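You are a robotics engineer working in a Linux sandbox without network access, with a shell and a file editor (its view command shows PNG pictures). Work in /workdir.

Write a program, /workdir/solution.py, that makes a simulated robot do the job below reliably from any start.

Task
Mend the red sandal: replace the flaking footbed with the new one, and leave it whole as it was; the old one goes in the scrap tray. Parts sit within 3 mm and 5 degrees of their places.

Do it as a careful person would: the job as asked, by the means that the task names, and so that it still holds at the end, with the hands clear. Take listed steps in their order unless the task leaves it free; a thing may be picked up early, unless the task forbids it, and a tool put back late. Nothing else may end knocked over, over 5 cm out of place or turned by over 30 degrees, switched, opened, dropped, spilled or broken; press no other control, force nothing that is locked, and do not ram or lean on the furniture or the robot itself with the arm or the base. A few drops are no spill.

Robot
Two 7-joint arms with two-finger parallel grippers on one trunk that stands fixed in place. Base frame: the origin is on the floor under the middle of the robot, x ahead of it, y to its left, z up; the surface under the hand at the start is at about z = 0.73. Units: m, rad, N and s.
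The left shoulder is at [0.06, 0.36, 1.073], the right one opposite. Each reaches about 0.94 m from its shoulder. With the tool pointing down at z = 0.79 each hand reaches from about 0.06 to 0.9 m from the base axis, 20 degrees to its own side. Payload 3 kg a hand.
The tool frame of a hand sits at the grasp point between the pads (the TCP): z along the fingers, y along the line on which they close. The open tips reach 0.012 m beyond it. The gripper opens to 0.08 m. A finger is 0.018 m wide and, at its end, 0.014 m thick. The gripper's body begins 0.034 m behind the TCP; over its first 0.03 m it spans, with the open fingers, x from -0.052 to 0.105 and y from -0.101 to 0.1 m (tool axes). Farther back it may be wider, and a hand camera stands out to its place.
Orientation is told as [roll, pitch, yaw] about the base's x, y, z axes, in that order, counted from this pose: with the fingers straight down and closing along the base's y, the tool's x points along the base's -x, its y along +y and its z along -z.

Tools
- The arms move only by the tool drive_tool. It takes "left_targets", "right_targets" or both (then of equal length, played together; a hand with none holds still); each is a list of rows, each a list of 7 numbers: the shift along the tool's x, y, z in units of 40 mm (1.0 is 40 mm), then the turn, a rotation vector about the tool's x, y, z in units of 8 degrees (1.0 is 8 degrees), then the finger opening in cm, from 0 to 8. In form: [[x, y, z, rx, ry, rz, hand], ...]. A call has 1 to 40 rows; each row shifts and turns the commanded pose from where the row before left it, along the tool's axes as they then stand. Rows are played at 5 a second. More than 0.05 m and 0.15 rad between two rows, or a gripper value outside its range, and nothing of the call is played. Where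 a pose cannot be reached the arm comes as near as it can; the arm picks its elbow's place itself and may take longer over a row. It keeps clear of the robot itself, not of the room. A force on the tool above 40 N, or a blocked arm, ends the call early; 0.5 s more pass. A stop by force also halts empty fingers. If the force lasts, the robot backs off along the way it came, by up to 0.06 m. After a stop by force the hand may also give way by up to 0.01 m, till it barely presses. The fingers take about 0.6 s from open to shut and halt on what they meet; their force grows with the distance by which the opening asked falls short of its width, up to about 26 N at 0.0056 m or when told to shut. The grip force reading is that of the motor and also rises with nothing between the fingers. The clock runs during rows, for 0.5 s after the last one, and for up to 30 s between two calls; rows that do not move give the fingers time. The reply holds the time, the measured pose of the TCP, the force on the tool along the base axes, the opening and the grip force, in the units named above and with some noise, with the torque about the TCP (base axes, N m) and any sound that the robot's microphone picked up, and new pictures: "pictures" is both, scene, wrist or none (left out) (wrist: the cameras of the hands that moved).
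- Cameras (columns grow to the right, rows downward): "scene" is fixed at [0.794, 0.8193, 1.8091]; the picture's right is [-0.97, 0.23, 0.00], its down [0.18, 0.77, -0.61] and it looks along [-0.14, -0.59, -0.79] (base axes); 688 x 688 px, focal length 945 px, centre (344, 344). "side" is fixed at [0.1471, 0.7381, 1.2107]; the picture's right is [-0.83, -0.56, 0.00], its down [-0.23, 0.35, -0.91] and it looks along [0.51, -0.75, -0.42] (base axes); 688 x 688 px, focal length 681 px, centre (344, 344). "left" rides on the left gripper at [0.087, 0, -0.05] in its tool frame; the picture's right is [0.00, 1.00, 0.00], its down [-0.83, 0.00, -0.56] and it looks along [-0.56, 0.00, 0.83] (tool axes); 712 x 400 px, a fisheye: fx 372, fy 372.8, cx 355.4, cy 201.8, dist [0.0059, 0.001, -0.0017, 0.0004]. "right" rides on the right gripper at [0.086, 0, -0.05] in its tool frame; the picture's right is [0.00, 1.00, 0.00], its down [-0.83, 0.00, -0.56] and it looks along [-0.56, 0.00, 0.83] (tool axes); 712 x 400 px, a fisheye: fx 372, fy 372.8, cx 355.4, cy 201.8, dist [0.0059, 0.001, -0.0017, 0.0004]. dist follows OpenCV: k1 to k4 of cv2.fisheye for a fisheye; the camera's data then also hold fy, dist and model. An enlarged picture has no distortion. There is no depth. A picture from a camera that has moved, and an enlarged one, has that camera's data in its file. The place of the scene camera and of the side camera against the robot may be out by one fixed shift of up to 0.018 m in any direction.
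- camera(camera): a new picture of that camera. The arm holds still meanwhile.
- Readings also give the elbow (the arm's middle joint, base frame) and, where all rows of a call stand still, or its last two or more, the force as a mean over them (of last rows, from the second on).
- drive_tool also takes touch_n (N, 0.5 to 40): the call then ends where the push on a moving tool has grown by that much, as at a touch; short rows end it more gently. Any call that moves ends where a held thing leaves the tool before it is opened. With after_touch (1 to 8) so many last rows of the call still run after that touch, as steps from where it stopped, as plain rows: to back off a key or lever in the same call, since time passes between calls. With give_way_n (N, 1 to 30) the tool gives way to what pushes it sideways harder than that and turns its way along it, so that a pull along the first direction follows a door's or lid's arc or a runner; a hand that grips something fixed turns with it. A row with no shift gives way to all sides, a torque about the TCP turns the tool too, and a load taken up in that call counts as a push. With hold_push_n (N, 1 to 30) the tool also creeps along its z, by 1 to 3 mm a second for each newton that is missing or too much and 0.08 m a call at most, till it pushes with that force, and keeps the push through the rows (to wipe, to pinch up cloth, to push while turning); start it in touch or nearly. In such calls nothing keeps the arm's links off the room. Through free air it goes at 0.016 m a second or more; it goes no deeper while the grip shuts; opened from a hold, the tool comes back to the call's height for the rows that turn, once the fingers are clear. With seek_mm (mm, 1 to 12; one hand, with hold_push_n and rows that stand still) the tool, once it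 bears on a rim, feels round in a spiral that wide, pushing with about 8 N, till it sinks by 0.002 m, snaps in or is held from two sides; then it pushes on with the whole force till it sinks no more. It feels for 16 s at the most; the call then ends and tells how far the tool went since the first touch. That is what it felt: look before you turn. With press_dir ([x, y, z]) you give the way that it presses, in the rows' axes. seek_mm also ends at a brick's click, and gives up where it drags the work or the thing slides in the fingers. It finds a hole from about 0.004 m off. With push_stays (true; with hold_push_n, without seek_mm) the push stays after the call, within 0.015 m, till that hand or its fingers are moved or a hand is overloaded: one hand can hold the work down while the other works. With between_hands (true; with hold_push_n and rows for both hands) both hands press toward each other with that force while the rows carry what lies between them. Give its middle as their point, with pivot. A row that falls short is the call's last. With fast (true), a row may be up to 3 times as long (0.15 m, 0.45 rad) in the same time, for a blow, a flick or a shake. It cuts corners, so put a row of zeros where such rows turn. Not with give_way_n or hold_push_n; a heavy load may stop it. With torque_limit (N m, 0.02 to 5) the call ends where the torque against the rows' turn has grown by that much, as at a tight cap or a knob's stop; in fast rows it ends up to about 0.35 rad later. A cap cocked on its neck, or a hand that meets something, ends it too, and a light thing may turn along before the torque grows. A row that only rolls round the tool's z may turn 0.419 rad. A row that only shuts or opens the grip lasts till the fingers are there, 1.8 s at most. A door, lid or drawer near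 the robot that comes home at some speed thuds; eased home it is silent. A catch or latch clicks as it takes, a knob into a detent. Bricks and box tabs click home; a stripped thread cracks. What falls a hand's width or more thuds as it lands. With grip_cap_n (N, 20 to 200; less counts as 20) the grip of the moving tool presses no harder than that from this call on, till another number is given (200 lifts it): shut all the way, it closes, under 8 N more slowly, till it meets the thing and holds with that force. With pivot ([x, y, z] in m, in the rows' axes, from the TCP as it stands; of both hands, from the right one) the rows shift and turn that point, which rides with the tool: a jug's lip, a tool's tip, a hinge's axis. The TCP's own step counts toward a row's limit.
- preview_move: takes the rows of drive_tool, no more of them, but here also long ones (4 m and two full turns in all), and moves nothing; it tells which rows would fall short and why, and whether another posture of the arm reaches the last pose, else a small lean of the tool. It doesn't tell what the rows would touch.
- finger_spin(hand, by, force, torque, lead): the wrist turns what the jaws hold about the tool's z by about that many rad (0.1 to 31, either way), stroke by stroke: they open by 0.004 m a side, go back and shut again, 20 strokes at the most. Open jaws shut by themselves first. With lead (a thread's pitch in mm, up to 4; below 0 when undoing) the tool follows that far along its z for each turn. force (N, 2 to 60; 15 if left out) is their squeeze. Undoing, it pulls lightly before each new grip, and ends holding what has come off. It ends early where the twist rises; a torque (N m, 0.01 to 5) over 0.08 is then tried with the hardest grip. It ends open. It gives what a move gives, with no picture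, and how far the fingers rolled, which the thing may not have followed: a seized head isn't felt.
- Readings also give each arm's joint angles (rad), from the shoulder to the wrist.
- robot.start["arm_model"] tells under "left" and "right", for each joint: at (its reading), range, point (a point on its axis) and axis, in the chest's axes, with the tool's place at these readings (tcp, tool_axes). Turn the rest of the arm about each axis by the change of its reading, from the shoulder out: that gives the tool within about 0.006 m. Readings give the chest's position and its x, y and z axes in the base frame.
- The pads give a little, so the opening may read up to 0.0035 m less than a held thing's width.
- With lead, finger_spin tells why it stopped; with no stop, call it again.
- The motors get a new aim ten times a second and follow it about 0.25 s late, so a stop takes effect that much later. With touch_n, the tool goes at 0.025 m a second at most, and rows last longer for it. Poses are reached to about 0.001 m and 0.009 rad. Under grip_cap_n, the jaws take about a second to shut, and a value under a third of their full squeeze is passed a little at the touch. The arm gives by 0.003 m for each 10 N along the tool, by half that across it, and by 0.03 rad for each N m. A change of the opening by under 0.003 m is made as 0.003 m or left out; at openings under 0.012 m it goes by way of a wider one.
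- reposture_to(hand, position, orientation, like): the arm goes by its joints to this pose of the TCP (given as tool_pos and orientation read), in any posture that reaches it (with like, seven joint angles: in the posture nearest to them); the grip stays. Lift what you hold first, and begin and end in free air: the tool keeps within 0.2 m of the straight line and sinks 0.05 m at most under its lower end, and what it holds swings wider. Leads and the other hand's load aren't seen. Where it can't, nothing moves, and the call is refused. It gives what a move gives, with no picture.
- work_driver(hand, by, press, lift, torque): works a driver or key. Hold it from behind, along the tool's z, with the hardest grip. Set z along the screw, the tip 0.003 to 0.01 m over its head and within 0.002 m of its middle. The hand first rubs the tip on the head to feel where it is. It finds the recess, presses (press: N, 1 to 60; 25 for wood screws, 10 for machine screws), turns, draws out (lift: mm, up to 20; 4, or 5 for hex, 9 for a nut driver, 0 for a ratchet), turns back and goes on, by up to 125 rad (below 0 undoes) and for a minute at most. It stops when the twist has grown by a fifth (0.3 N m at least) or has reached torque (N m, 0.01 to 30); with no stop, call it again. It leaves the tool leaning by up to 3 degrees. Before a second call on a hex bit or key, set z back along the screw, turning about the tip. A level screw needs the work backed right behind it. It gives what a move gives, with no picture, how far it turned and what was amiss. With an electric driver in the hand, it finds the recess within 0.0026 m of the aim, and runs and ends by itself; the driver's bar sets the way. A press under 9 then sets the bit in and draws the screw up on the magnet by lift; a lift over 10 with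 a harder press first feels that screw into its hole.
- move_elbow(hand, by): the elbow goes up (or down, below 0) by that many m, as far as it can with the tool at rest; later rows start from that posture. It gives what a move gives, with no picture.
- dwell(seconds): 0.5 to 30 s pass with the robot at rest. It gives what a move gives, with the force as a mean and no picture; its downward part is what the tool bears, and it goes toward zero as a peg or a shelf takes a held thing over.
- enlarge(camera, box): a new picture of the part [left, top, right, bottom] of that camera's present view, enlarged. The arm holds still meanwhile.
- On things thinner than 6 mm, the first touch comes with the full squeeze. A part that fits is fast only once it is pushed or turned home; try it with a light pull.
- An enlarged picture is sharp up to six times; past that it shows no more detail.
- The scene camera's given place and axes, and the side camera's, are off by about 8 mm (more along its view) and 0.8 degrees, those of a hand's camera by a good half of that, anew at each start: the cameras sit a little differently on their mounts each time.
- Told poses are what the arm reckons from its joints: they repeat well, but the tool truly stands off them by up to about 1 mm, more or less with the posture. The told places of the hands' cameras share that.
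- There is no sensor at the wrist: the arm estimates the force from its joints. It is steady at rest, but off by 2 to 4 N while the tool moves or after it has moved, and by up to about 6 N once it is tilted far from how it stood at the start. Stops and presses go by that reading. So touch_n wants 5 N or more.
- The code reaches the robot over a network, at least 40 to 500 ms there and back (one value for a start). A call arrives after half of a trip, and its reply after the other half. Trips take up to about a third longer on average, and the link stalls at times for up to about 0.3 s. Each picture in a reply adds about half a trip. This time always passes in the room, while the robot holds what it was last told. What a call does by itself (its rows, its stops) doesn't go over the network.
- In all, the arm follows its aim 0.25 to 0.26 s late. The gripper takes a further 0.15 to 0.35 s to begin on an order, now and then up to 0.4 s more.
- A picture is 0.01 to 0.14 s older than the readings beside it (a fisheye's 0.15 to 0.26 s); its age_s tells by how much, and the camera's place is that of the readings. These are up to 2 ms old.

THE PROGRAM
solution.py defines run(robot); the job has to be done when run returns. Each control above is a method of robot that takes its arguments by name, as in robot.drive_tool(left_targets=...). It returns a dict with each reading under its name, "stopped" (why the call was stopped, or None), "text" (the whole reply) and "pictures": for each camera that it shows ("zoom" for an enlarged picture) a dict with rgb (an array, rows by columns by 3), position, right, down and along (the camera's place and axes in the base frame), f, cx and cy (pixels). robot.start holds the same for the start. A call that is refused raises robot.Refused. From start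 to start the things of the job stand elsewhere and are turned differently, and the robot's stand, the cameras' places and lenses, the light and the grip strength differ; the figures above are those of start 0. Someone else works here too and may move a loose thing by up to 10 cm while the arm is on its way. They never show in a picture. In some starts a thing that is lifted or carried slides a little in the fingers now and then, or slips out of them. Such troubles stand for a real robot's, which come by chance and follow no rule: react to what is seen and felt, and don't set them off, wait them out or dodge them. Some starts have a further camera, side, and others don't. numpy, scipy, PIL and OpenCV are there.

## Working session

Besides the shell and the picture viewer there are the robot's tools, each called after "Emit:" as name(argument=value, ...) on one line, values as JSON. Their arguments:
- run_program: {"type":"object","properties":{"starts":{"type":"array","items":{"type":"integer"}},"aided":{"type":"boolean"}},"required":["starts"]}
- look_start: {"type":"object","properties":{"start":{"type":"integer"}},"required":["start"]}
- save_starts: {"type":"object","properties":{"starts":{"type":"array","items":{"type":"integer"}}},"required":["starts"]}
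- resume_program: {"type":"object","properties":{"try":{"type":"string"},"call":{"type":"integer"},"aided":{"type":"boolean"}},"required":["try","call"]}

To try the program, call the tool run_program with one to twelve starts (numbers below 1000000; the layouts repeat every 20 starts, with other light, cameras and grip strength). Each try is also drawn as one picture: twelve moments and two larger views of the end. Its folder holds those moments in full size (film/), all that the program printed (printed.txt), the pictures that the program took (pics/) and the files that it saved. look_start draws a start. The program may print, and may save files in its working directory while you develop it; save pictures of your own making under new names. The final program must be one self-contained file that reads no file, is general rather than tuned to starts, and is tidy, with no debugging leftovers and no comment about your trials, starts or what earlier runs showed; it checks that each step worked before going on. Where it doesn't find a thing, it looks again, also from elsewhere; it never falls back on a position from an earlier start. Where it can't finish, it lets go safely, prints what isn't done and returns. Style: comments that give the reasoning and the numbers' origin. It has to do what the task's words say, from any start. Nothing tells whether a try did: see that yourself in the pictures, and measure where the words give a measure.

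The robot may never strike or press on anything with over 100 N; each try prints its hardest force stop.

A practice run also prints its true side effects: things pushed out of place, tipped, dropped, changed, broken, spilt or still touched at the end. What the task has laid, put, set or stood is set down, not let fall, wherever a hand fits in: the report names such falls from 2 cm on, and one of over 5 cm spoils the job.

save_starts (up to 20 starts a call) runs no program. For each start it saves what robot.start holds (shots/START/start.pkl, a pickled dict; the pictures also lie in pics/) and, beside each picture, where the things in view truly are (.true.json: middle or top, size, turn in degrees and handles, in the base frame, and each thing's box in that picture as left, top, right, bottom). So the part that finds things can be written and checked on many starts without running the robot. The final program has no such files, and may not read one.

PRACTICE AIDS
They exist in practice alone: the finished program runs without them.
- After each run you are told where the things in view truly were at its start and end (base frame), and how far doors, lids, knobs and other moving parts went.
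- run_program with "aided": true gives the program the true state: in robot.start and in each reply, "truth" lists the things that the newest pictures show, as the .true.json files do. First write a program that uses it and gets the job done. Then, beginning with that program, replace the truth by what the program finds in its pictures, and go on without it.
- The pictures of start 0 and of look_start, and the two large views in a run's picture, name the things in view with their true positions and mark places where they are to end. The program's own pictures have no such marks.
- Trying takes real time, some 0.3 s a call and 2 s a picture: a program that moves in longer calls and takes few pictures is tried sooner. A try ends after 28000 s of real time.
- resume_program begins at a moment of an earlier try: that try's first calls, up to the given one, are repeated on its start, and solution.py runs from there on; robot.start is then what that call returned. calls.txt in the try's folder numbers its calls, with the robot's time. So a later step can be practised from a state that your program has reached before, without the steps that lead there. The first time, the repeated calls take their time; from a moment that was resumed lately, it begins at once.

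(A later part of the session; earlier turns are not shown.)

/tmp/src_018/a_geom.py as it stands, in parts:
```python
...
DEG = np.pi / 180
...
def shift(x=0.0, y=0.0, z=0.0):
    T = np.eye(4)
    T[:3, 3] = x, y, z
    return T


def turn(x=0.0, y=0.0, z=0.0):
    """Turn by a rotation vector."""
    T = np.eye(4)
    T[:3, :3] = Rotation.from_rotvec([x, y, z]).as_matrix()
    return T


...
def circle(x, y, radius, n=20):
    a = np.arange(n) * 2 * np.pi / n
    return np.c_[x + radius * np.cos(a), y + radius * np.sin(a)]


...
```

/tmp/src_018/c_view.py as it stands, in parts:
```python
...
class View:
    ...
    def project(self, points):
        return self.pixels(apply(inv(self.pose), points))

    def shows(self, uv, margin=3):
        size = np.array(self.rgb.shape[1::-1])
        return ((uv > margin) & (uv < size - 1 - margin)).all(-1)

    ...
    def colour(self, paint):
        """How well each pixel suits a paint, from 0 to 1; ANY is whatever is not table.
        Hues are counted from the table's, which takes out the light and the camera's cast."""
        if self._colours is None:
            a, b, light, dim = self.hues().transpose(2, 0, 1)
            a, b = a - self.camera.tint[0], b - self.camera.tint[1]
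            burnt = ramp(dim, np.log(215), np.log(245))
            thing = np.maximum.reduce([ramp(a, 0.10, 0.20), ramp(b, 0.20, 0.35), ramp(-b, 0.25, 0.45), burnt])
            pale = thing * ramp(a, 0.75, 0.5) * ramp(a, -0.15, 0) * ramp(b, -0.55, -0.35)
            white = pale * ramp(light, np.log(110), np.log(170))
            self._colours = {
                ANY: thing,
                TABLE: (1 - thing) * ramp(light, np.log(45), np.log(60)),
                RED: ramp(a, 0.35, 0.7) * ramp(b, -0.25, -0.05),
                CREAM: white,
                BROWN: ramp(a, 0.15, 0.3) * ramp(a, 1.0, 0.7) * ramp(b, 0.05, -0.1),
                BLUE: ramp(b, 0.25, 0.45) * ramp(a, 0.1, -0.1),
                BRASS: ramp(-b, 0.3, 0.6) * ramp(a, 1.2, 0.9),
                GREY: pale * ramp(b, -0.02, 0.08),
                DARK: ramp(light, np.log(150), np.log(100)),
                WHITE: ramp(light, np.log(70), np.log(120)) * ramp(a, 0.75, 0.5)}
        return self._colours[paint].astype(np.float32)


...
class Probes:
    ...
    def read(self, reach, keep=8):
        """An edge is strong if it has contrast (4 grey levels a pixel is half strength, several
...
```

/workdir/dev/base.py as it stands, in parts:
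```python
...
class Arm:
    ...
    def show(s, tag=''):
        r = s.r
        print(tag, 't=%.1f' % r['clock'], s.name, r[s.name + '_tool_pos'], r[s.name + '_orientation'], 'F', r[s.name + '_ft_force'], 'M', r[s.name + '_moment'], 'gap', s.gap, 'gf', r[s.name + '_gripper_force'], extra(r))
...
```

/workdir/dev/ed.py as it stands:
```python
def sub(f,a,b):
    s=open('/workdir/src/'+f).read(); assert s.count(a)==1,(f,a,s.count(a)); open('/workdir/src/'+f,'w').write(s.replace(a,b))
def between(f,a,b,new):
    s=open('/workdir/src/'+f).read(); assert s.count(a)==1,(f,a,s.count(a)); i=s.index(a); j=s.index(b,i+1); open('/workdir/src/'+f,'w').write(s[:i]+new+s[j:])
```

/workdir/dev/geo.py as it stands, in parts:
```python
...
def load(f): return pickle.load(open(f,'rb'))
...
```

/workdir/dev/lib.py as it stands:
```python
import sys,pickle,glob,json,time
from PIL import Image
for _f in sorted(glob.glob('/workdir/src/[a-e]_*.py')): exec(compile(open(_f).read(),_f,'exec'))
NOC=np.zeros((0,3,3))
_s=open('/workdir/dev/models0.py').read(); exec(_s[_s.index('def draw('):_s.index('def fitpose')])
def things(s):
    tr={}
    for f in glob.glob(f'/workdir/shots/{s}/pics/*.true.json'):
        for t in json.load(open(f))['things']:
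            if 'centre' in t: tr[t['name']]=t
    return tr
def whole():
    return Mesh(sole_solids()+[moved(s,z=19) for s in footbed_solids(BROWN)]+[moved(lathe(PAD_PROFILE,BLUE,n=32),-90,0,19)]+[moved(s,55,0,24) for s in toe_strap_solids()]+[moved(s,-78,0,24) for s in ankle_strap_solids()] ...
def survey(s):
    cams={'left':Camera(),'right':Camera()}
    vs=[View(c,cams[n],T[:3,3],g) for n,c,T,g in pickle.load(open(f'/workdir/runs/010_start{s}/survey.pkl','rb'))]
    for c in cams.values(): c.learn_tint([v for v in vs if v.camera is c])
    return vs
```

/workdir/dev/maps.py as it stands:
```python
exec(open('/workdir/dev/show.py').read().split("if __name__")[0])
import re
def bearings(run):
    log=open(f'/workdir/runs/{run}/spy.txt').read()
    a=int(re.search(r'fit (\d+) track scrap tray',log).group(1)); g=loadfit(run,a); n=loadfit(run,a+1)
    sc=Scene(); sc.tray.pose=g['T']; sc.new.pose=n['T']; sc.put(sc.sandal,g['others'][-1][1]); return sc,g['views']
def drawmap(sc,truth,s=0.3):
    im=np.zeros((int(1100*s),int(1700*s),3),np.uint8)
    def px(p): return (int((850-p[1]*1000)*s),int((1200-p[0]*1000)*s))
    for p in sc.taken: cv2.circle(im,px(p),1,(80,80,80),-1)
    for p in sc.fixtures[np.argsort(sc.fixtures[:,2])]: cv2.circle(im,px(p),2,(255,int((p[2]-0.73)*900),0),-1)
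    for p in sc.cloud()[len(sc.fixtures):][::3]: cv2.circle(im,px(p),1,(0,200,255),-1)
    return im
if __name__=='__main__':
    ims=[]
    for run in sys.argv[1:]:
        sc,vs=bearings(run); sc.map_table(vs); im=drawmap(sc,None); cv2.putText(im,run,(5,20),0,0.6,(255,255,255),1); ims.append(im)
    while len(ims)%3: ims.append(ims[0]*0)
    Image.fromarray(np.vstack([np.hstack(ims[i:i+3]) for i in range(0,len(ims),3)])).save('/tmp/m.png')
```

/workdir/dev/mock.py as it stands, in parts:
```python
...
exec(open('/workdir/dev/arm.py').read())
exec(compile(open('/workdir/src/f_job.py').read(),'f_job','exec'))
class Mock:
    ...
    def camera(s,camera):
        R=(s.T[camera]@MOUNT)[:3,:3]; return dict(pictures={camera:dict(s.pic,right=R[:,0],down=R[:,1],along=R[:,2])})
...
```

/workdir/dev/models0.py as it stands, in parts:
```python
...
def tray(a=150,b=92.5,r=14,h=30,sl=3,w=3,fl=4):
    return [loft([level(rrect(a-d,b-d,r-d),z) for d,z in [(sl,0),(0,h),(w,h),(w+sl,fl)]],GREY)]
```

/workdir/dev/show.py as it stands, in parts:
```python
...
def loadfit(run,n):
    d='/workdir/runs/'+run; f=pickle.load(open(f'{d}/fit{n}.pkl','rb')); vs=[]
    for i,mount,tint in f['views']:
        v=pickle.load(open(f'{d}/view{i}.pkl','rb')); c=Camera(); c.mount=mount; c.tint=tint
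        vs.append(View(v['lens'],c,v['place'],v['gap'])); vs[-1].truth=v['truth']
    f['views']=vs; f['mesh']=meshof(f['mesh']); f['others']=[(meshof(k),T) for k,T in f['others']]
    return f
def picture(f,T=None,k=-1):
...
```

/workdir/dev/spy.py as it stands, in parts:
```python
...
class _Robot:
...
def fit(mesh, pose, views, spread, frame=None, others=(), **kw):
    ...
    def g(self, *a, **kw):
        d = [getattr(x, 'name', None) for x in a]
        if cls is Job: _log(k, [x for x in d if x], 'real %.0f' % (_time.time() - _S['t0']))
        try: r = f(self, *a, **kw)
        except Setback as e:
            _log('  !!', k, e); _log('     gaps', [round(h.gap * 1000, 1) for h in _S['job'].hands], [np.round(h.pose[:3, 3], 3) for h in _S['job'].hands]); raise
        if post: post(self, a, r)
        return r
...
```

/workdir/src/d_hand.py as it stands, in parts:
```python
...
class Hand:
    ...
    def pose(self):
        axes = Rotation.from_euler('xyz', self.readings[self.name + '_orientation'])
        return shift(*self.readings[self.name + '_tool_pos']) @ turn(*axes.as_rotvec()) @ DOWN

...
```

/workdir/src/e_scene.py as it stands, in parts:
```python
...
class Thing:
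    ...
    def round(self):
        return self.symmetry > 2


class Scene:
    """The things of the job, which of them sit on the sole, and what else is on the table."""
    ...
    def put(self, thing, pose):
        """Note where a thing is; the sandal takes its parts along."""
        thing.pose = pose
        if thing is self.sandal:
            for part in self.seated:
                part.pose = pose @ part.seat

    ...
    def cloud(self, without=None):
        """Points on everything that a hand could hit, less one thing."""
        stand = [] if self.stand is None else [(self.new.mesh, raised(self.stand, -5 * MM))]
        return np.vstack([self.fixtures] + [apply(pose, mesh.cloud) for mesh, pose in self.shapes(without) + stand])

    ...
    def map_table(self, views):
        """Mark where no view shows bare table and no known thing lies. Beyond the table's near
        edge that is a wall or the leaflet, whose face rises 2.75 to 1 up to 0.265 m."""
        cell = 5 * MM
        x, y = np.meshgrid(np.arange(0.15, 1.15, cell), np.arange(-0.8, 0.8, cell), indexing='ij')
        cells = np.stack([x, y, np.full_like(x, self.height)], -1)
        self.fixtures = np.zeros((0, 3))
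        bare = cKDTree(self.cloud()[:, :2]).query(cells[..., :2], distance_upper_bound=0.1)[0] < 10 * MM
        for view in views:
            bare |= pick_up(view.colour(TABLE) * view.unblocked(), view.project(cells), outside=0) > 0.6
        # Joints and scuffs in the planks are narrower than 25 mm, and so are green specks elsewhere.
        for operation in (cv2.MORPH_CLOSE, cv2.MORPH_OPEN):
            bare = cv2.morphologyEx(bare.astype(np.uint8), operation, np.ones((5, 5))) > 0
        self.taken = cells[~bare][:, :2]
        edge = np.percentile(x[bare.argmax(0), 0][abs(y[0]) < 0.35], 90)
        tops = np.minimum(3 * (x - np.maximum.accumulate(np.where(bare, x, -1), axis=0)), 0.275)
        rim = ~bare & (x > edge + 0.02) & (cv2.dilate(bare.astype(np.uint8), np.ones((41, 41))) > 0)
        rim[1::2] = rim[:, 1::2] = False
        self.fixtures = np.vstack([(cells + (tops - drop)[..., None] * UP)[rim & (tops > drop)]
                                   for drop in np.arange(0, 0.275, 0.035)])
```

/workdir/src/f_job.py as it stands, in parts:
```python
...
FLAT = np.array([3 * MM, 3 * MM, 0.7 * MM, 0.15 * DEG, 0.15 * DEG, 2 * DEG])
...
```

View /tmp/m.png

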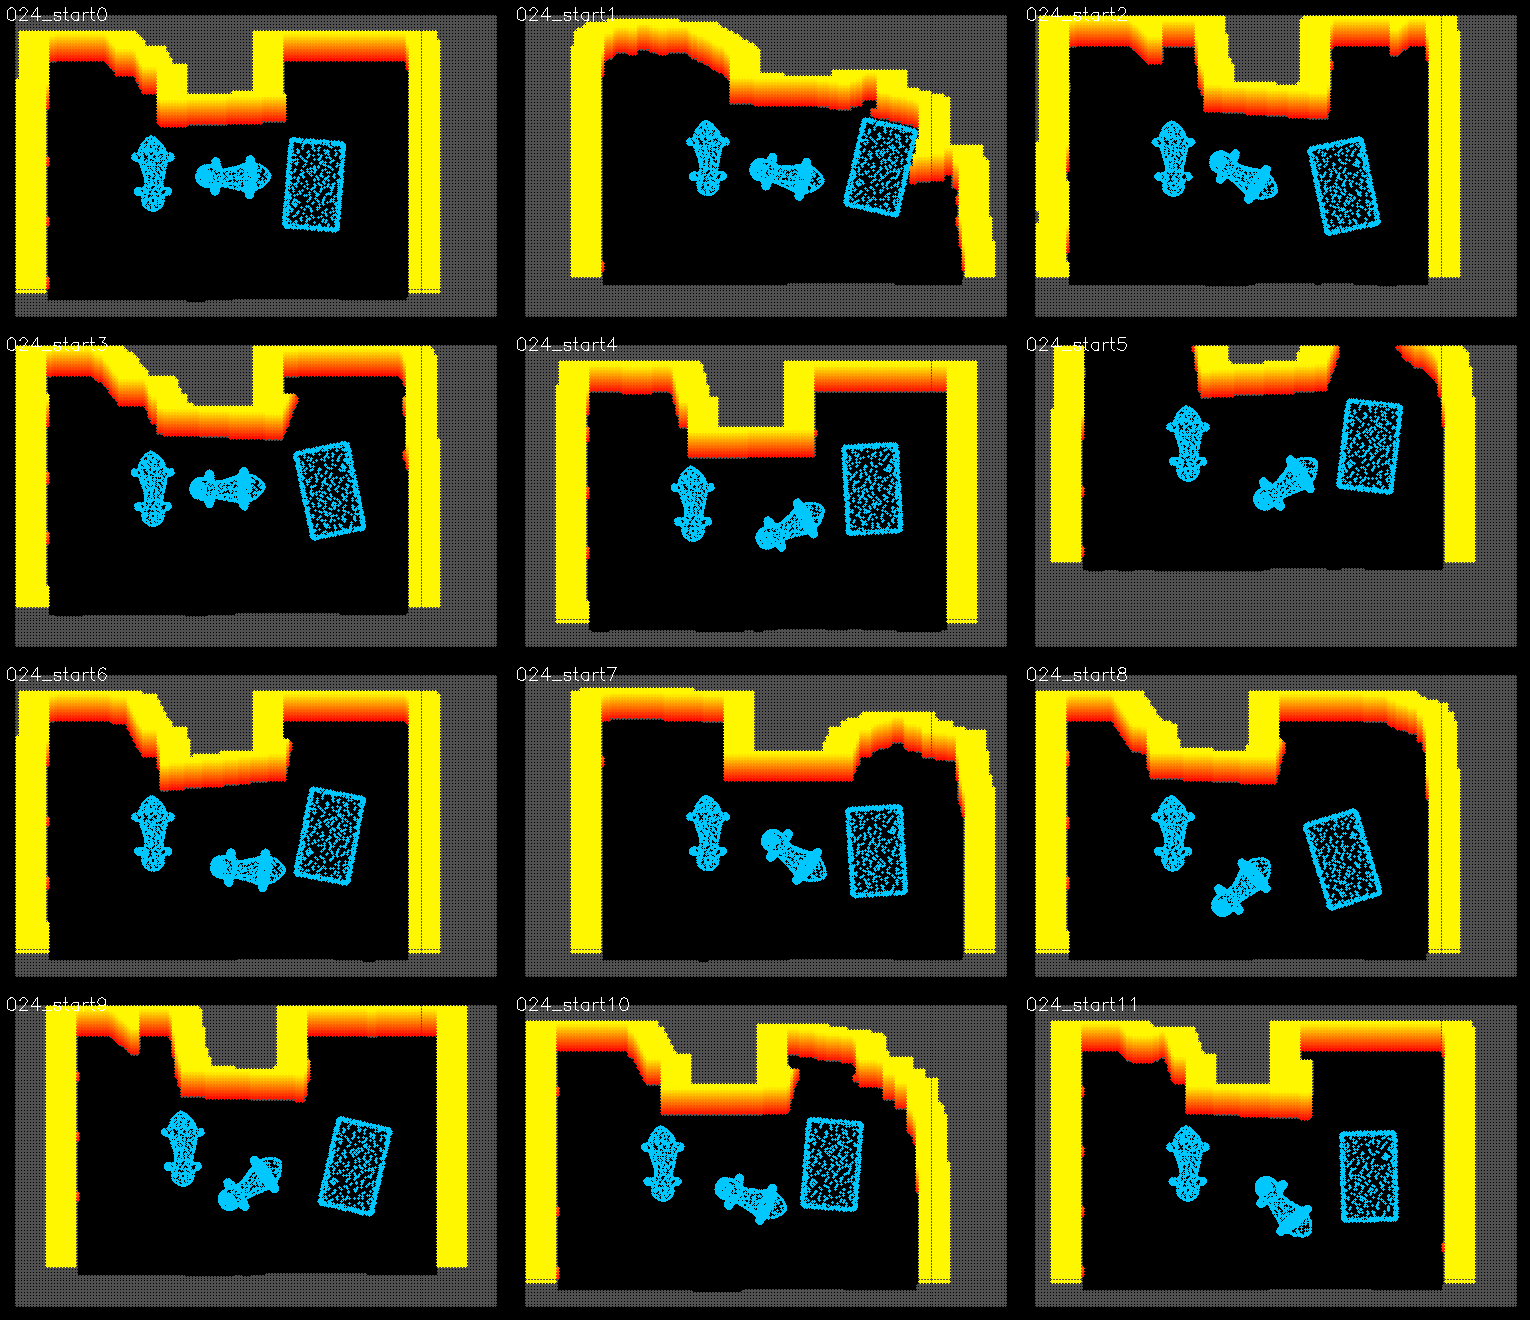

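```bash
cd /workdir; cat > /tmp/t4.py <<'E'
exec(open('/workdir/dev/maps.py').read().split("if __name__")[0])
for run in ['024_start1','024_start7','024_start10','024_start0','018_start25','018_start37']:
    sc,vs=bearings(run); v=vs[3]; t=v.camera.tint
    ty=sc.tray.pose[1,3]; 
    pts={'far right':[0.75,ty-0.17,0.73],'corner':[0.95,ty-0.15,0.73],'tray':list(sc.tray.pose[:3,3]),'wall':[0.7,ty-0.42,0.73],'mid':[0.78,-0.1,0.73]}
    out=[]
    for k,p in pts.items():
        u=v.project(np.array(p)).astype(int)
        if not v.shows(u): continue
        c=v.rgb[u[1]-4:u[1]+5,u[0]-4:u[0]+5].reshape(-1,3).mean(0); l=np.log(c+8)
        out.append('%s %s a %.2f b %.2f'%(k,c.round().astype(int),l[0]-l[1]-t[0],l[2]-l[1]-t[1]))
    print(run,t.round(2),' | '.join(out))
E
python3 /tmp/t4.py
```

```text
Traceback (most recent call last):
  File "/tmp/t4.py", line 1, in <module>
    exec(open('/workdir/dev/maps.py').read().split("if __name__")[0])
    ~~~~^^^^^^^^^^^^^^^^^^^^^^^^^^^^^^^^^^^^^^^^^^^^^^^^^^^^^^^^^^^^^
  File "<string>", line 1
    exec(open('/workdir/dev/show.py').read().split("
                                                   ^
SyntaxError: unterminated string literal (detected at line 1)
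```

```bash
cd /workdir; cat > dev/L.py <<'E'
# shared offline helpers
_n=__name__; __name__='lib'
exec(open('/workdir/dev/show.py').read())
exec(compile(open('/workdir/src/f_job.py').read(),'f_job','exec'))
import re
def bearings(run):
    log=open(f'/workdir/runs/{run}/spy.txt').read()
    a=int(re.search(r'fit (\d+) track scrap tray',log).group(1)); g=loadfit(run,a); n=loadfit(run,a+1)
    sc=Scene(); sc.tray.pose=g['T']; sc.new.pose=n['T']; sc.put(sc.sandal,g['others'][-1][1]); sc.height=sc.sandal.pose[2,3]; sc.stand=sc.new.pose; return sc,g['views']
def drawmap(sc,s=0.3):
    im=np.zeros((int(1100*s),int(1700*s),3),np.uint8)
    def px(p): return (int((850-p[1]*1000)*s),int((1200-p[0]*1000)*s))
    for p in sc.taken: cv2.circle(im,px(p),1,(80,80,80),-1)
    for p in sc.fixtures[np.argsort(sc.fixtures[:,2])]: cv2.circle(im,px(p),2,(255,int((p[2]-0.73)*900),0),-1)
    for p in sc.cloud()[len(sc.fixtures):][::3]: cv2.circle(im,px(p),1,(0,200,255),-1)
    return im
def grid(ims,n=3):
    while len(ims)%n: ims.append(ims[0]*0)
    Image.fromarray(np.vstack([np.hstack(ims[i:i+n]) for i in range(0,len(ims),n)])).save('/tmp/m.png')
__name__=_n
E
cat > dev/maps.py <<'E'
exec(open('/workdir/dev/L.py').read())
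ims=[]
for run in sys.argv[1:]:
    sc,vs=bearings(run); sc.map_table(vs); im=drawmap(sc,0.22); cv2.putText(im,run,(5,20),0,0.6,(255,255,255),1); ims.append(im)
grid(ims,4)
E
sed -i '1s#.*#exec(open("/workdir/dev/L.py").read())#' /tmp/t4.py; python3 /tmp/t4.py
```

```text
024_start1 [-0.2  -0.22] far right [26 35 25] a -0.04 b -0.05 | corner [22 31 22] a -0.07 b -0.05 | tray [57 57 50] a 0.20 b 0.11 | mid [75 93 74] a 0.01 b -0.00
024_start7 [-0.26 -0.14] far right [35 49 37] a -0.02 b -0.11 | corner [26 38 26] a -0.03 b -0.16 | mid [ 87 111  94] a 0.03 b -0.01
024_start10 [-0.21 -0.18] far right [37 49 36] a -0.03 b -0.07 | corner [30 40 29] a -0.03 b -0.09 | tray [122 125 119] a 0.19 b 0.14 | wall [92 91 76] a 0.23 b 0.03 | mid [ 92 118  95] a -0.02 b -0.01
024_start0 [-0.16 -0.22] far right [80 99 74] a -0.03 b -0.04 | corner [80 97 74] a -0.02 b -0.04 | wall [152 141 118] a 0.23 b 0.05 | mid [112 134 106] a -0.01 b 0.00
018_start25 [-0.16 -0.29] far right [65 81 56] a -0.04 b -0.04 | corner [62 76 53] a -0.02 b -0.03 | tray [134 130 111] a 0.19 b 0.13 | mid [154 124 100] a 0.36 b 0.08
018_start37 [-0.2  -0.15] far right [29 38 26] a -0.00 b -0.14 | corner [27 35 24] a -0.01 b -0.14 | tray [92 92 89] a 0.20 b 0.11 | mid [ 83 103  86] a 0.00 b -0.02
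```

```bash
cd /workdir; sed -i 's/TABLE: (1 - thing) \* ramp(light, np.log(45), np.log(60))/TABLE: (1 - thing) * ramp(light, np.log(26), np.log(36))/' src/c_view.py; python3 dev/maps.py $(for i in 0 1 2 3 4 5 6 7 8 9 10 11; do echo 024_start$i; done) $(ls runs | grep 018)
```

```text
(no output)
```

View /tmp/m.png

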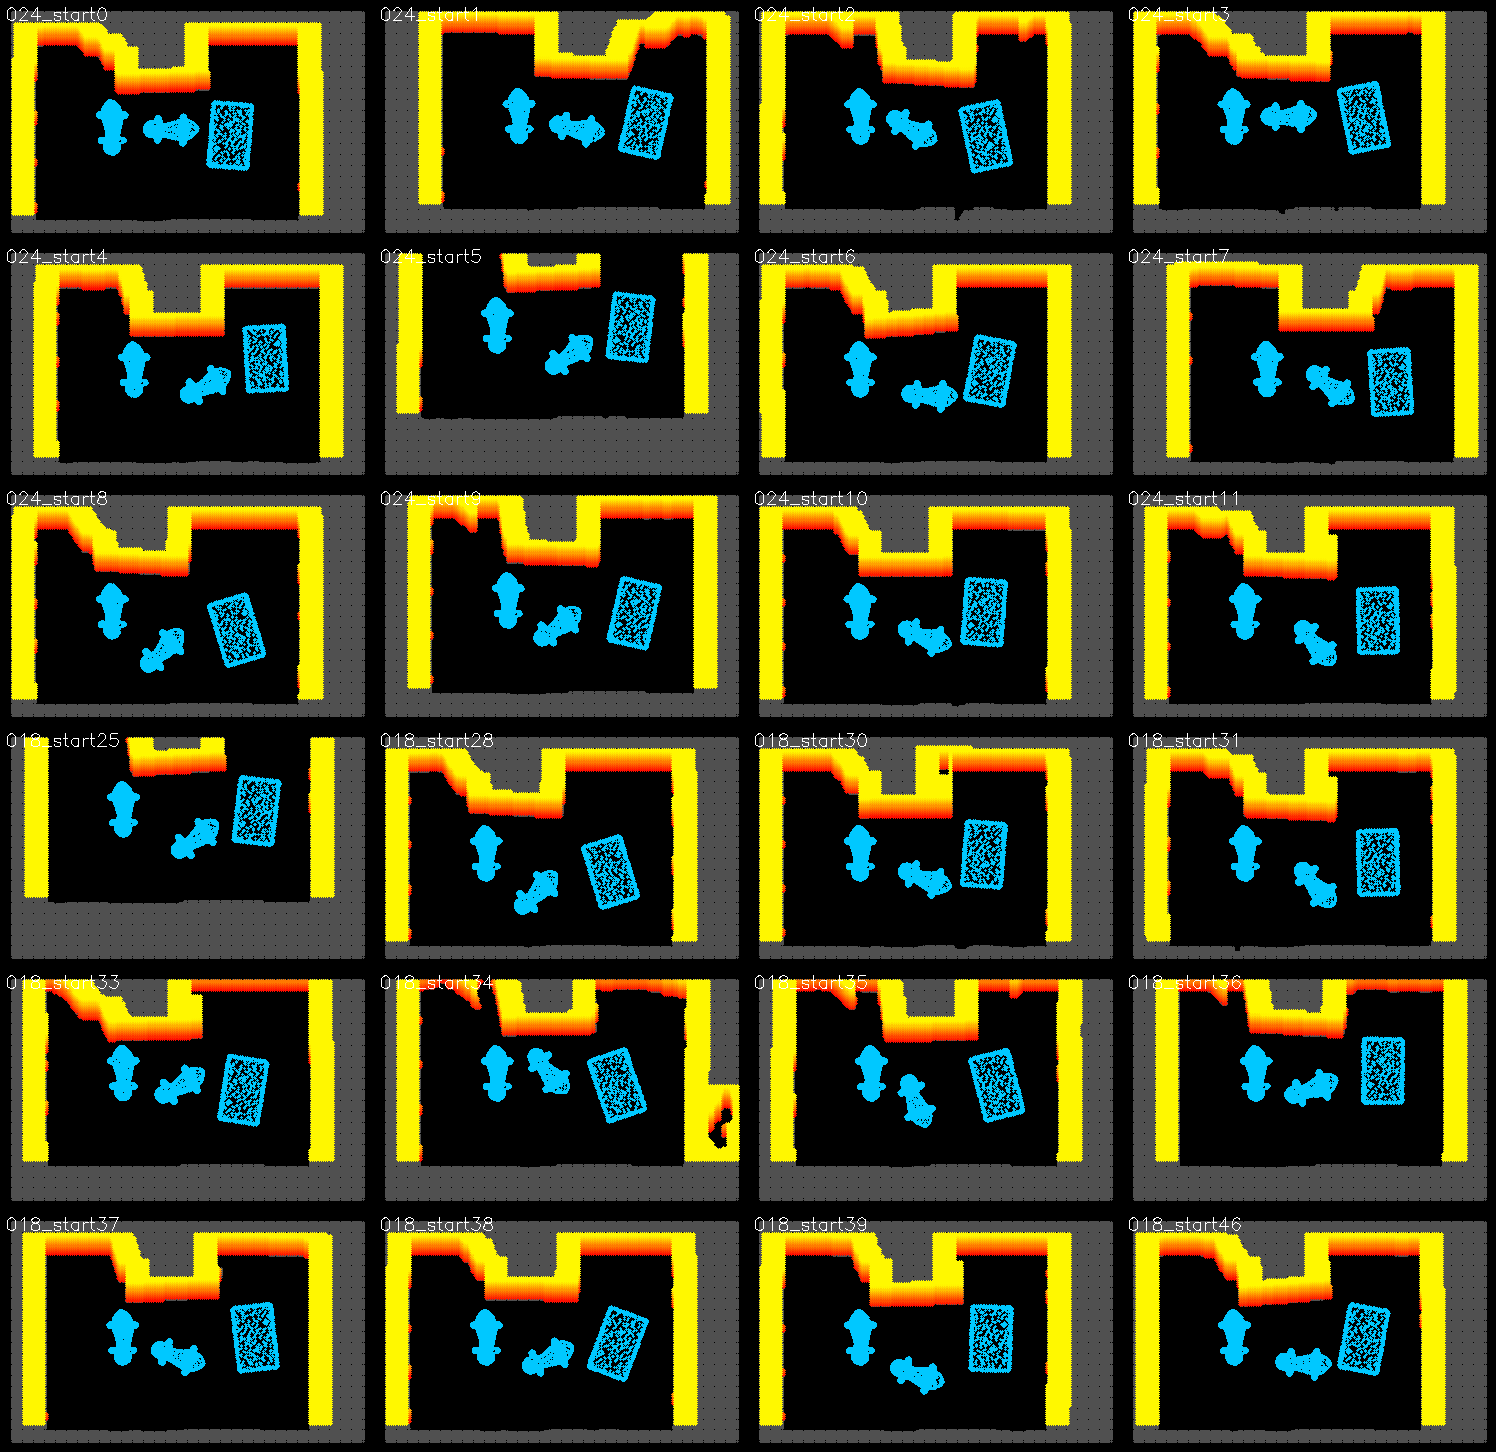

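```bash
cd /workdir; python3 - <<'E'
exec(open('dev/ed.py').read())
sub('e_scene.py',"""            bare = cv2.morphologyEx(bare.astype(np.uint8), operation, np.ones((5, 5))) > 0
""","""            bare = cv2.morphologyEx(bare.astype(np.uint8), operation, np.ones((5, 5)))
        patches = cv2.connectedComponents(bare)[1]
        bare = patches == np.bincount(patches[bare > 0]).argmax()
""")
E
for s in 0 1 2 3 6 8 9 10; do echo "== $s"; grep 'DETECT\|FAULT\|now \[\|!! \(put\|set\|scrap\|stand\|find\|unl\)' runs/024_start$s/spy.txt | tail -n +4 | cut -d']' -f2- | cut -c1-125 | head -17; done
```

```text
== 0
 FAULT ('set_aside', 'left rear', 'drop', 0.6, 1) [0.461 0.106 0.77 ]
    now [([0.554, -0.028, 0.763], -1.0, 0), ([0.557, 0.088, 0.763], -1.0, 0), ([0.439, -0.016, 0.763], -1.0, 0), ([0.461, 0.1
   !! set_aside induced slip
   DETECT the left rear cap sup 0.56 [0.461 0.106 0.731] err [0.3 0.5 0.9] yaw -93/-1 tilt 0/0
   DETECT the left rear cap sup 0.63 [0.461 0.106 0.731] err [0.4 0.6 1.3] yaw -93/-1 tilt 0/0
 FAULT ('put_on', 'right front', 'drop', 0.5, 1) [ 0.581 -0.035  0.78 ]
    now [([0.581, -0.036, 0.736], 44.0, 0), ([0.565, 0.135, 0.736], -2.0, 0), ([0.4, -0.045, 0.736], 14.0, 0), ([0.475, 0.12,
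   !! put_on induced slip
   DETECT the right front cap sup 0.57 [ 0.58  -0.037  0.732] err [-0.5 -1.   2.2] yaw 122/44 tilt 0/0
   DETECT the right front cap sup 0.58 [ 0.581 -0.037  0.732] err [-0.3 -0.6  2.3] yaw 115/44 tilt 0/0
   !! put_on no grip on the right front cap serves
   DETECT the right front cap sup 0.61 [ 0.581 -0.036  0.732] err [-0.4 -0.2  2.1] yaw 117/44 tilt 0/0
   DETECT the right front cap sup 0.60 [ 0.581 -0.036  0.732] err [-0.5 -0.3  2.2] yaw 119/44 tilt 0/0
   !! put_on no grip on the right front cap serves
   DETECT the right front cap sup 0.60 [ 0.581 -0.036  0.732] err [-0.4 -0.4  2.1] yaw 124/44 tilt 0/0
   DETECT the right front cap sup 0.60 [ 0.581 -0.036  0.732] err [-0.4 -0.4  1.8] yaw 112/44 tilt 0/0
   !! put_on no grip on the right front cap serves
== 1
 FAULT ('set_aside', 'ankle', 'drop', 0.7, 1) [0.355 0.075 0.774]
    now [([0.355, 0.075, 0.762], -1.0, 0)]
   !! set_aside induced slip
   DETECT the ankle strap sup 0.57 [0.356 0.075 0.731] err [ 0.9 -0.5  0.7] yaw -1/-1 tilt 0/0
   DETECT the ankle strap sup 0.58 [0.356 0.074 0.731] err [ 0.8 -0.7  1. ] yaw -1/-1 tilt 0/0
   !! scrap the fingers missed the old footbed
   DETECT the sandal sup 0.58 [0.512 0.    0.73 ] err [ 0.6  0.  -0. ] yaw -1/-1 tilt 0/0
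   DETECT the sandal sup 0.62 [0.511 0.    0.732] err [0.2 0.4 1.5] yaw -1/-1 tilt 0/0
   DETECT the old footbed sup 0.63 [0.512 0.    0.749] err [0.8 0.3 0.7] yaw -1/-1 tilt 0/0
   DETECT the old footbed sup 0.63 [ 0.512 -0.     0.75 ] err [ 0.7 -0.   1.4] yaw -1/-1 tilt 0/0
== 2
 FAULT ('set_aside', 'toe', 'drop', 0.4, 1) [ 0.613 -0.     0.773]
    now [([0.612, 0.001, 0.751], -3.0, 0)]
   !! set_aside induced slip
   DETECT the toe strap sup 0.78 [ 0.611 -0.001  0.728] err [-0.9 -1.9 -2.2] yaw -3/-3 tilt 0/0
   DETECT the toe strap sup 0.73 [0.611 0.001 0.73 ] err [-0.5 -0.3 -0.8] yaw -3/-3 tilt 0/0
   !! put_on the fingers missed the toe strap
   DETECT the toe strap sup 0.79 [0.768 0.019 0.73 ] err [-0.3 -0.6 -0.6] yaw -5/-5 tilt 0/0
   DETECT the toe strap sup 0.75 [0.767 0.019 0.728] err [-0.6 -1.4 -2.1] yaw -5/-5 tilt 0/0
   !! put_on no grip on the toe strap serves
   DETECT the toe strap sup 0.81 [0.768 0.018 0.728] err [-0.3 -1.8 -2.3] yaw -5/-5 tilt 0/0
   DETECT the toe strap sup 0.79 [0.767 0.018 0.728] err [-0.6 -1.7 -2.4] yaw -5/-5 tilt 0/0
   !! put_on no grip on the toe strap serves
   DETECT the toe strap sup 0.76 [0.767 0.018 0.728] err [-0.6 -1.7 -2.9] yaw -5/-5 tilt 0/0
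   DETECT the toe strap sup 0.72 [0.767 0.018 0.728] err [-1.  -1.6 -2.5] yaw -5/-5 tilt 0/0
   !! put_on no grip on the toe strap serves
   DETECT the toe strap sup 0.75 [0.767 0.019 0.729] err [-0.7 -1.4 -1.5] yaw -5/-5 tilt 0/0
   DETECT the toe strap sup 0.84 [0.767 0.017 0.729] err [-0.7 -2.6 -1.1] yaw -5/-5 tilt 0/0
== 3
 FAULT ('set_aside', 'pad', 'drop', 0.4, 1) [ 0.381 -0.017  0.766]
    now [([0.345, -0.028, 0.737], -161.0, 180)]
   !! set_aside induced slip
   DETECT the heel pad sup 0.56 [ 0.345 -0.029  0.729] err [ 0.  -0.7 -0.8] yaw 12/-161 tilt 0/180
   DETECT the heel pad sup 0.44 [ 0.345 -0.028  0.728] err [-0.3 -0.3 -2. ] yaw 1/-161 tilt 0/180
 FAULT ('put_on', 'pad', 'drop', 0.85, 1) [ 0.4   -0.004  0.772]
    now [([0.4, -0.003, 0.761], -159.0, 180)]
   !! put_on induced slip
   DETECT the heel pad sup 0.29 [0.385 0.006 0.747] err [ -8.7   5.1 -12.4] yaw -32/-159 tilt 77/180
   DETECT the heel pad sup 0.41 [ 0.4   -0.003  0.77 ] err [-0.2 -0.1  1.5] yaw 28/-159 tilt 180/180
   DETECT the heel pad sup 0.28 [ 0.381 -0.007  0.749] err [-12.1  -3.  -11.4] yaw 11/-159 tilt 82/180
   !! find the heel pad is not to be found
   DETECT the heel pad sup 0.23 [ 0.379 -0.01   0.747] err [-13.6  -5.5 -13.9] yaw 13/-159 tilt 90/180
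   DETECT the heel pad sup 0.28 [0.396 0.003 0.758] err [-0.3  0.1 -0.7] yaw -61/-159 tilt 73/180
   DETECT the heel pad sup 0.28 [0.385 0.007 0.747] err [ -8.9   5.7 -11.9] yaw -34/-159 tilt 77/180
   !! find the heel pad is not to be found
   DETECT the heel pad sup 0.27 [ 0.38  -0.006  0.748] err [-12.3  -2.  -12.2] yaw 6/-159 tilt 83/180
== 6
 FAULT ('set_aside', 'left front', 'move', 'sandal', (0.04, -0.05, 8))
   !! set_aside the sandal is not where it was
   DETECT the sandal sup 0.54 [0.5   0.001 0.73 ] err [ 0.  -0.3  0.3] yaw -1/-1 tilt 0/0
   DETECT the sandal sup 0.55 [0.501 0.001 0.731] err [0.8 0.2 0.7] yaw -1/-1 tilt 0/0
   DETECT the left front cap sup 0.46 [0.557 0.058 0.758] err [ 0.8 -0.4  0.9] yaw -98/-1 tilt 0/0
   DETECT the left front cap sup 0.49 [0.557 0.058 0.758] err [ 0.8 -0.3  1.1] yaw -113/-1 tilt 0/0
 FAULT ('scrap', 'old', 'move', 'tray', (-0.06, 0.05, 10))
   !! scrap the scrap tray is not where it was
   !! find the left hand fell short
   DETECT the scrap tray sup 0.55 [ 0.615 -0.253  0.726] err [ 2.3 -4.  -4.1] yaw 170/-101 tilt 0/0
   DETECT the scrap tray sup 0.55 [ 0.615 -0.253  0.726] err [ 1.8 -4.5 -4. ] yaw 170/-101 tilt 0/0
   DETECT the old footbed sup 0.41 [0.5   0.002 0.737] err [-115.1  250.5    3.1] yaw -1/-10 tilt 6/0
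   DETECT the old footbed sup 0.44 [0.501 0.002 0.731] err [-114.4  250.6   -2.9] yaw -1/-10 tilt 0/0
   DETECT the old footbed sup 0.28 [0.501 0.001 0.745] err [-114.2  250.1   11.4] yaw -1/-10 tilt 0/0
   !! find the old footbed is not to be found
   DETECT the old footbed sup 0.40 [0.499 0.003 0.738] err [-115.8  252.     4.9] yaw -1/-10 tilt 3/0
   DETECT the old footbed sup 0.62 [0.622 0.34  0.748] err [  6.7 589.   14.3] yaw -0/-10 tilt 0/0
== 8
 FAULT ('set_aside', 'left front', 'drop', 0.0, 1) [0.556 0.071 0.782]
    now [([0.555, -0.046, 0.763], -1.0, 0), ([0.557, 0.07, 0.764], -1.0, 0), ([0.44, -0.036, 0.763], -1.0, 0), ([0.4, 0.091, 
   !! set_aside induced slip
   DETECT the left front cap sup 0.47 [0.557 0.07  0.76 ] err [ 0.3 -0.1  1.6] yaw -91/-1 tilt 0/0
   DETECT the left front cap sup 0.47 [0.557 0.07  0.759] err [ 0.2 -0.   1.3] yaw -85/-1 tilt 0/0
 FAULT ('set_aside', 'right rear', 'drop', 0.2, 1) [ 0.446 -0.043  0.832]
    now [([0.555, -0.047, 0.763], -1.0, 0), ([0.55, 0.122, 0.736], -1.0, 0), ([0.46, -0.057, 0.736], 64.0, 180), ([0.4, 0.091
   !! set_aside induced slip
   DETECT the right rear cap sup 0.44 [ 0.46  -0.057  0.734] err [-0.  -0.2  4.1] yaw 118/64 tilt 0/180
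   DETECT the right rear cap sup 0.43 [ 0.46  -0.057  0.733] err [-0.1 -0.5  3.1] yaw 120/64 tilt 0/180
   !! set_aside no grip on the right rear cap serves
   DETECT the right rear cap sup 0.49 [ 0.46  -0.057  0.733] err [-0.1 -0.4  2.8] yaw 119/64 tilt 0/180
   DETECT the right rear cap sup 0.49 [ 0.46  -0.057  0.733] err [-0.2 -0.3  3.4] yaw 118/64 tilt 0/180
   !! set_aside no grip on the right rear cap serves
   DETECT the right rear cap sup 0.50 [ 0.46  -0.057  0.734] err [-0.1 -0.3  3.6] yaw 122/64 tilt 0/180
   DETECT the right rear cap sup 0.50 [ 0.46  -0.057  0.734] err [-0.2 -0.4  3.7] yaw 119/64 tilt 0/180
   !! set_aside no grip on the right rear cap serves
== 9
 FAULT ('put_on', 'right rear', 'drop', 0.8, 1) [ 0.429 -0.051  0.827]
    now [([0.553, -0.059, 0.763], -1.0, 0), ([0.521, 0.09, 0.736], -1.0, 0), ([0.416, -0.062, 0.736], -115.0, 180), ([0.475, 
   !! put_on induced slip
   DETECT the right rear cap sup 0.43 [ 0.415 -0.061  0.734] err [-0.8  1.2  3.6] yaw 86/-115 tilt 0/180
   DETECT the right rear cap sup 0.46 [ 0.415 -0.061  0.743] err [-0.7  0.9  1.2] yaw 30/-115 tilt 180/180
   !! stand_up no grip on the right rear cap serves
   DETECT the right rear cap sup 0.42 [ 0.415 -0.061  0.743] err [-0.6  0.8  0.8] yaw -3/-115 tilt 180/180
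   DETECT the right rear cap sup 0.40 [ 0.415 -0.061  0.743] err [-0.6  0.9  0.6] yaw 1/-115 tilt 180/180
   !! stand_up no grip on the right rear cap serves
   DETECT the right rear cap sup 0.44 [ 0.415 -0.061  0.743] err [-0.7  0.8  1. ] yaw 19/-115 tilt 180/180
   DETECT the right rear cap sup 0.43 [ 0.415 -0.061  0.743] err [-0.6  0.9  1.3] yaw 19/-115 tilt 180/180
   !! stand_up no grip on the right rear cap serves
   DETECT the right rear cap sup 0.42 [ 0.415 -0.061  0.743] err [-0.7  0.9  0.9] yaw -6/-115 tilt 180/180
   DETECT the right rear cap sup 0.44 [ 0.415 -0.061  0.733] err [-0.7  1.   3.4] yaw 23/-115 tilt 0/180
   DETECT the right rear cap sup 0.45 [ 0.416 -0.061  0.743] err [-0.5  0.8  1.3] yaw -5/-115 tilt 180/180
   !! stand_up no grip on the right rear cap serves
   DETECT the right rear cap sup 0.42 [ 0.415 -0.061  0.743] err [-0.7  0.9  1.1] yaw 1/-115 tilt 180/180
== 10
 FAULT ('set_aside', 'ankle', 'drop', 0.1, 1) [0.411 0.012 0.774]
    now [([0.388, -0.003, 0.776], -11.0, 28)]
   !! set_aside induced slip
   DETECT the ankle strap sup 0.18 [0.423 0.015 0.748] err [34.7 18.4  4.4] yaw -2/-11 tilt 0/28
   DETECT the ankle strap sup 0.17 [0.42  0.014 0.753] err [32.4 17.3  9.3] yaw -3/-11 tilt 0/28
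   DETECT the ankle strap sup 0.18 [0.422 0.016 0.748] err [34.2 18.8  3.9] yaw -2/-11 tilt 0/28
   !! find the ankle strap is not to be found
   DETECT the ankle strap sup 0.13 [ 0.403 -0.009  0.765] err [-16.    1.4  -5.7] yaw 166/-11 tilt 80/28
   DETECT the ankle strap sup 0.16 [0.42  0.012 0.752] err [32.  14.5  8.4] yaw -4/-11 tilt 0/28
   DETECT the ankle strap sup 0.21 [ 0.376 -0.022  0.783] err [12.1  1.4  2.1] yaw -140/-11 tilt 98/28
   !! find the ankle strap is not to be found
   DETECT the ankle strap sup 0.17 [0.42  0.013 0.755] err [31.7 15.7 11.1] yaw -4/-11 tilt 0/28
   DETECT the ankle strap sup 0.17 [0.42  0.013 0.754] err [32.  16.5  9.5] yaw -3/-11 tilt 0/28
   DETECT the ankle strap sup 0.18 [0.403 0.003 0.749] err [15.1  6.1  5. ] yaw -129/-11 tilt 0/28
   !! find the ankle strap is not to be found
   DETECT the ankle strap sup 0.17 [0.427 0.018 0.752] err [38.6 20.7  8.1] yaw -8/-11 tilt 0/28
   DETECT the ankle strap sup 0.17 [0.421 0.014 0.753] err [32.7 16.9  9.2] yaw -3/-11 tilt 0/28
```

```bash
cd /workdir; cat > dev/cases.py <<'E'
exec(open('/workdir/dev/L.py').read())
def cases(run):
    out=[]; last=None; first=None
    for l in open(f'/workdir/runs/{run}/spy.txt'):
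        m=re.search(r'fit (\d+) detect',l)
        if m: last=int(m.group(1))
        m=re.search(r'DETECT (.*) sup (\S+)',l)
        if m and last: out.append((run,last,m.group(1),float(m.group(2))))
    return out[3:]
TN={'the sandal': 'red sandal sole', 'the scrap tray': 'scrap tray', 'the old footbed': 'flaking footbed', 'the new footbed': 'new footbed', 'the heel pad': 'heel pad', 'the toe strap': 'toe strap', 'the ankle strap': 'ankle strap'}
if __name__=='__main__':
    for s in (0,3,8,9,10,6): print(s,[(c[1],c[2][4:9],c[3]) for c in cases(f'024_start{s}')][:12])
E
python3 dev/cases.py; python3 - <<'E'
import pickle
f=pickle.load(open('/workdir/runs/024_start10/view40.pkl','rb'))
print([t for t in f['truth'] if 'ankle' in t['name']])
E
```

```text
0 [(40, 'left ', 0.56), (60, 'left ', 0.63), (143, 'right', 0.57), (163, 'right', 0.58), (183, 'right', 0.61), (203, 'right', 0.6), (223, 'right', 0.6), (243, 'right', 0.6), (263, 'right', 0.57), (283, 'right', 0.62), (303, 'right', 0.61), (323, 'right', 0.57)]
3 [(64, 'heel ', 0.56), (84, 'heel ', 0.44), (125, 'heel ', 0.29), (145, 'heel ', 0.41), (165, 'heel ', 0.28), (185, 'heel ', 0.23), (205, 'heel ', 0.28), (225, 'heel ', 0.28), (245, 'heel ', 0.27), (265, 'heel ', 0.42), (285, 'heel ', 0.28), (305, 'heel ', 0.23)]
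8 [(44, 'left ', 0.47), (64, 'left ', 0.47), (90, 'right', 0.44), (110, 'right', 0.43), (130, 'right', 0.49), (150, 'right', 0.49), (170, 'right', 0.5), (190, 'right', 0.5), (210, 'right', 0.47), (230, 'right', 0.49), (250, 'right', 0.55), (270, 'right', 0.2)]
9 [(108, 'right', 0.43), (128, 'right', 0.46), (148, 'right', 0.42), (168, 'right', 0.4), (188, 'right', 0.44), (208, 'right', 0.43), (228, 'right', 0.42), (248, 'right', 0.44), (268, 'right', 0.45), (288, 'right', 0.42), (308, 'right', 0.44), (331, 'right', 0.5)]
10 [(56, 'ankle', 0.18), (76, 'ankle', 0.17), (96, 'ankle', 0.18), (116, 'ankle', 0.13), (136, 'ankle', 0.16), (156, 'ankle', 0.21), (176, 'ankle', 0.17), (196, 'ankle', 0.17), (216, 'ankle', 0.18), (236, 'ankle', 0.17), (256, 'ankle', 0.17), (276, 'ankle', 0.15)]
6 [(27, 'sanda', 0.54), (30, 'sanda', 0.55), (51, 'left ', 0.46), (71, 'left ', 0.49), (103, 'scrap', 0.55), (106, 'scrap', 0.55), (117, 'old f', 0.41), (125, 'old f', 0.44), (133, 'old f', 0.28), (141, 'old f', 0.4), (149, 'old f', 0.62), (157, 'old f', 0.65)]
[{'name': 'ankle strap', 'centre': [0.388, -0.003, 0.776], 'size': [0.085, 0.119, 0.064], 'yaw': -11.0, 'tilt': 28, 'foot_top_z': [0.714, 0.839]}]
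```

```bash
cd /workdir; cat > /tmp/t5.py <<'E'
exec(open('/workdir/dev/L.py').read())
ims=[]
for run,n,nm in [('024_start9',128,'brass cap'),('024_start8',130,'brass cap'),('024_start0',163,'brass cap'),('024_start3',84,'heel pad'),('024_start3',165,'heel pad')]:
    f=loadfit(run,n); t=min([t for t in f['views'][-1].truth if t['name']==nm],key=lambda t:np.linalg.norm(t['centre']-f['T'][:3,3]))
    T=shift(*t['centre'])@turn(y=t['tilt']*DEG)@shift(*-f['mesh'].centre)
    T,s=fit(f['mesh'],T,f['views'],FLAT/3,others=f['others']); f['T']=T; f['sup']=s
    zs=[k for k,v in enumerate(f['views']) if v.lens.get('model')!='fisheye']
    row=[cv2.resize(f['views'][zs[0]].rgb.astype(np.uint8),(300,300),interpolation=cv2.INTER_AREA)]+[cv2.resize(picture(f,k=k),(300,300),interpolation=cv2.INTER_AREA) for k in zs[:3]]
    while len(row)<4: row.append(row[0]*0)
    ims.append(np.hstack(row)); print(run,n,len(f['views']),s,f['views'][zs[0]].rgb.shape)
Image.fromarray(np.vstack(ims)).save('/tmp/m.png')
E
python3 /tmp/t5.py
```

```text
024_start9 128 6 0.4547834532168483 (712, 712, 3)
024_start8 130 6 0.6050686891106375 (712, 712, 3)
024_start0 163 6 0.5356991819355923 (712, 712, 3)
024_start3 84 6 0.40384457495655085 (712, 712, 3)
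024_start3 165 6 0.37663817659457477 (712, 712, 3)
```

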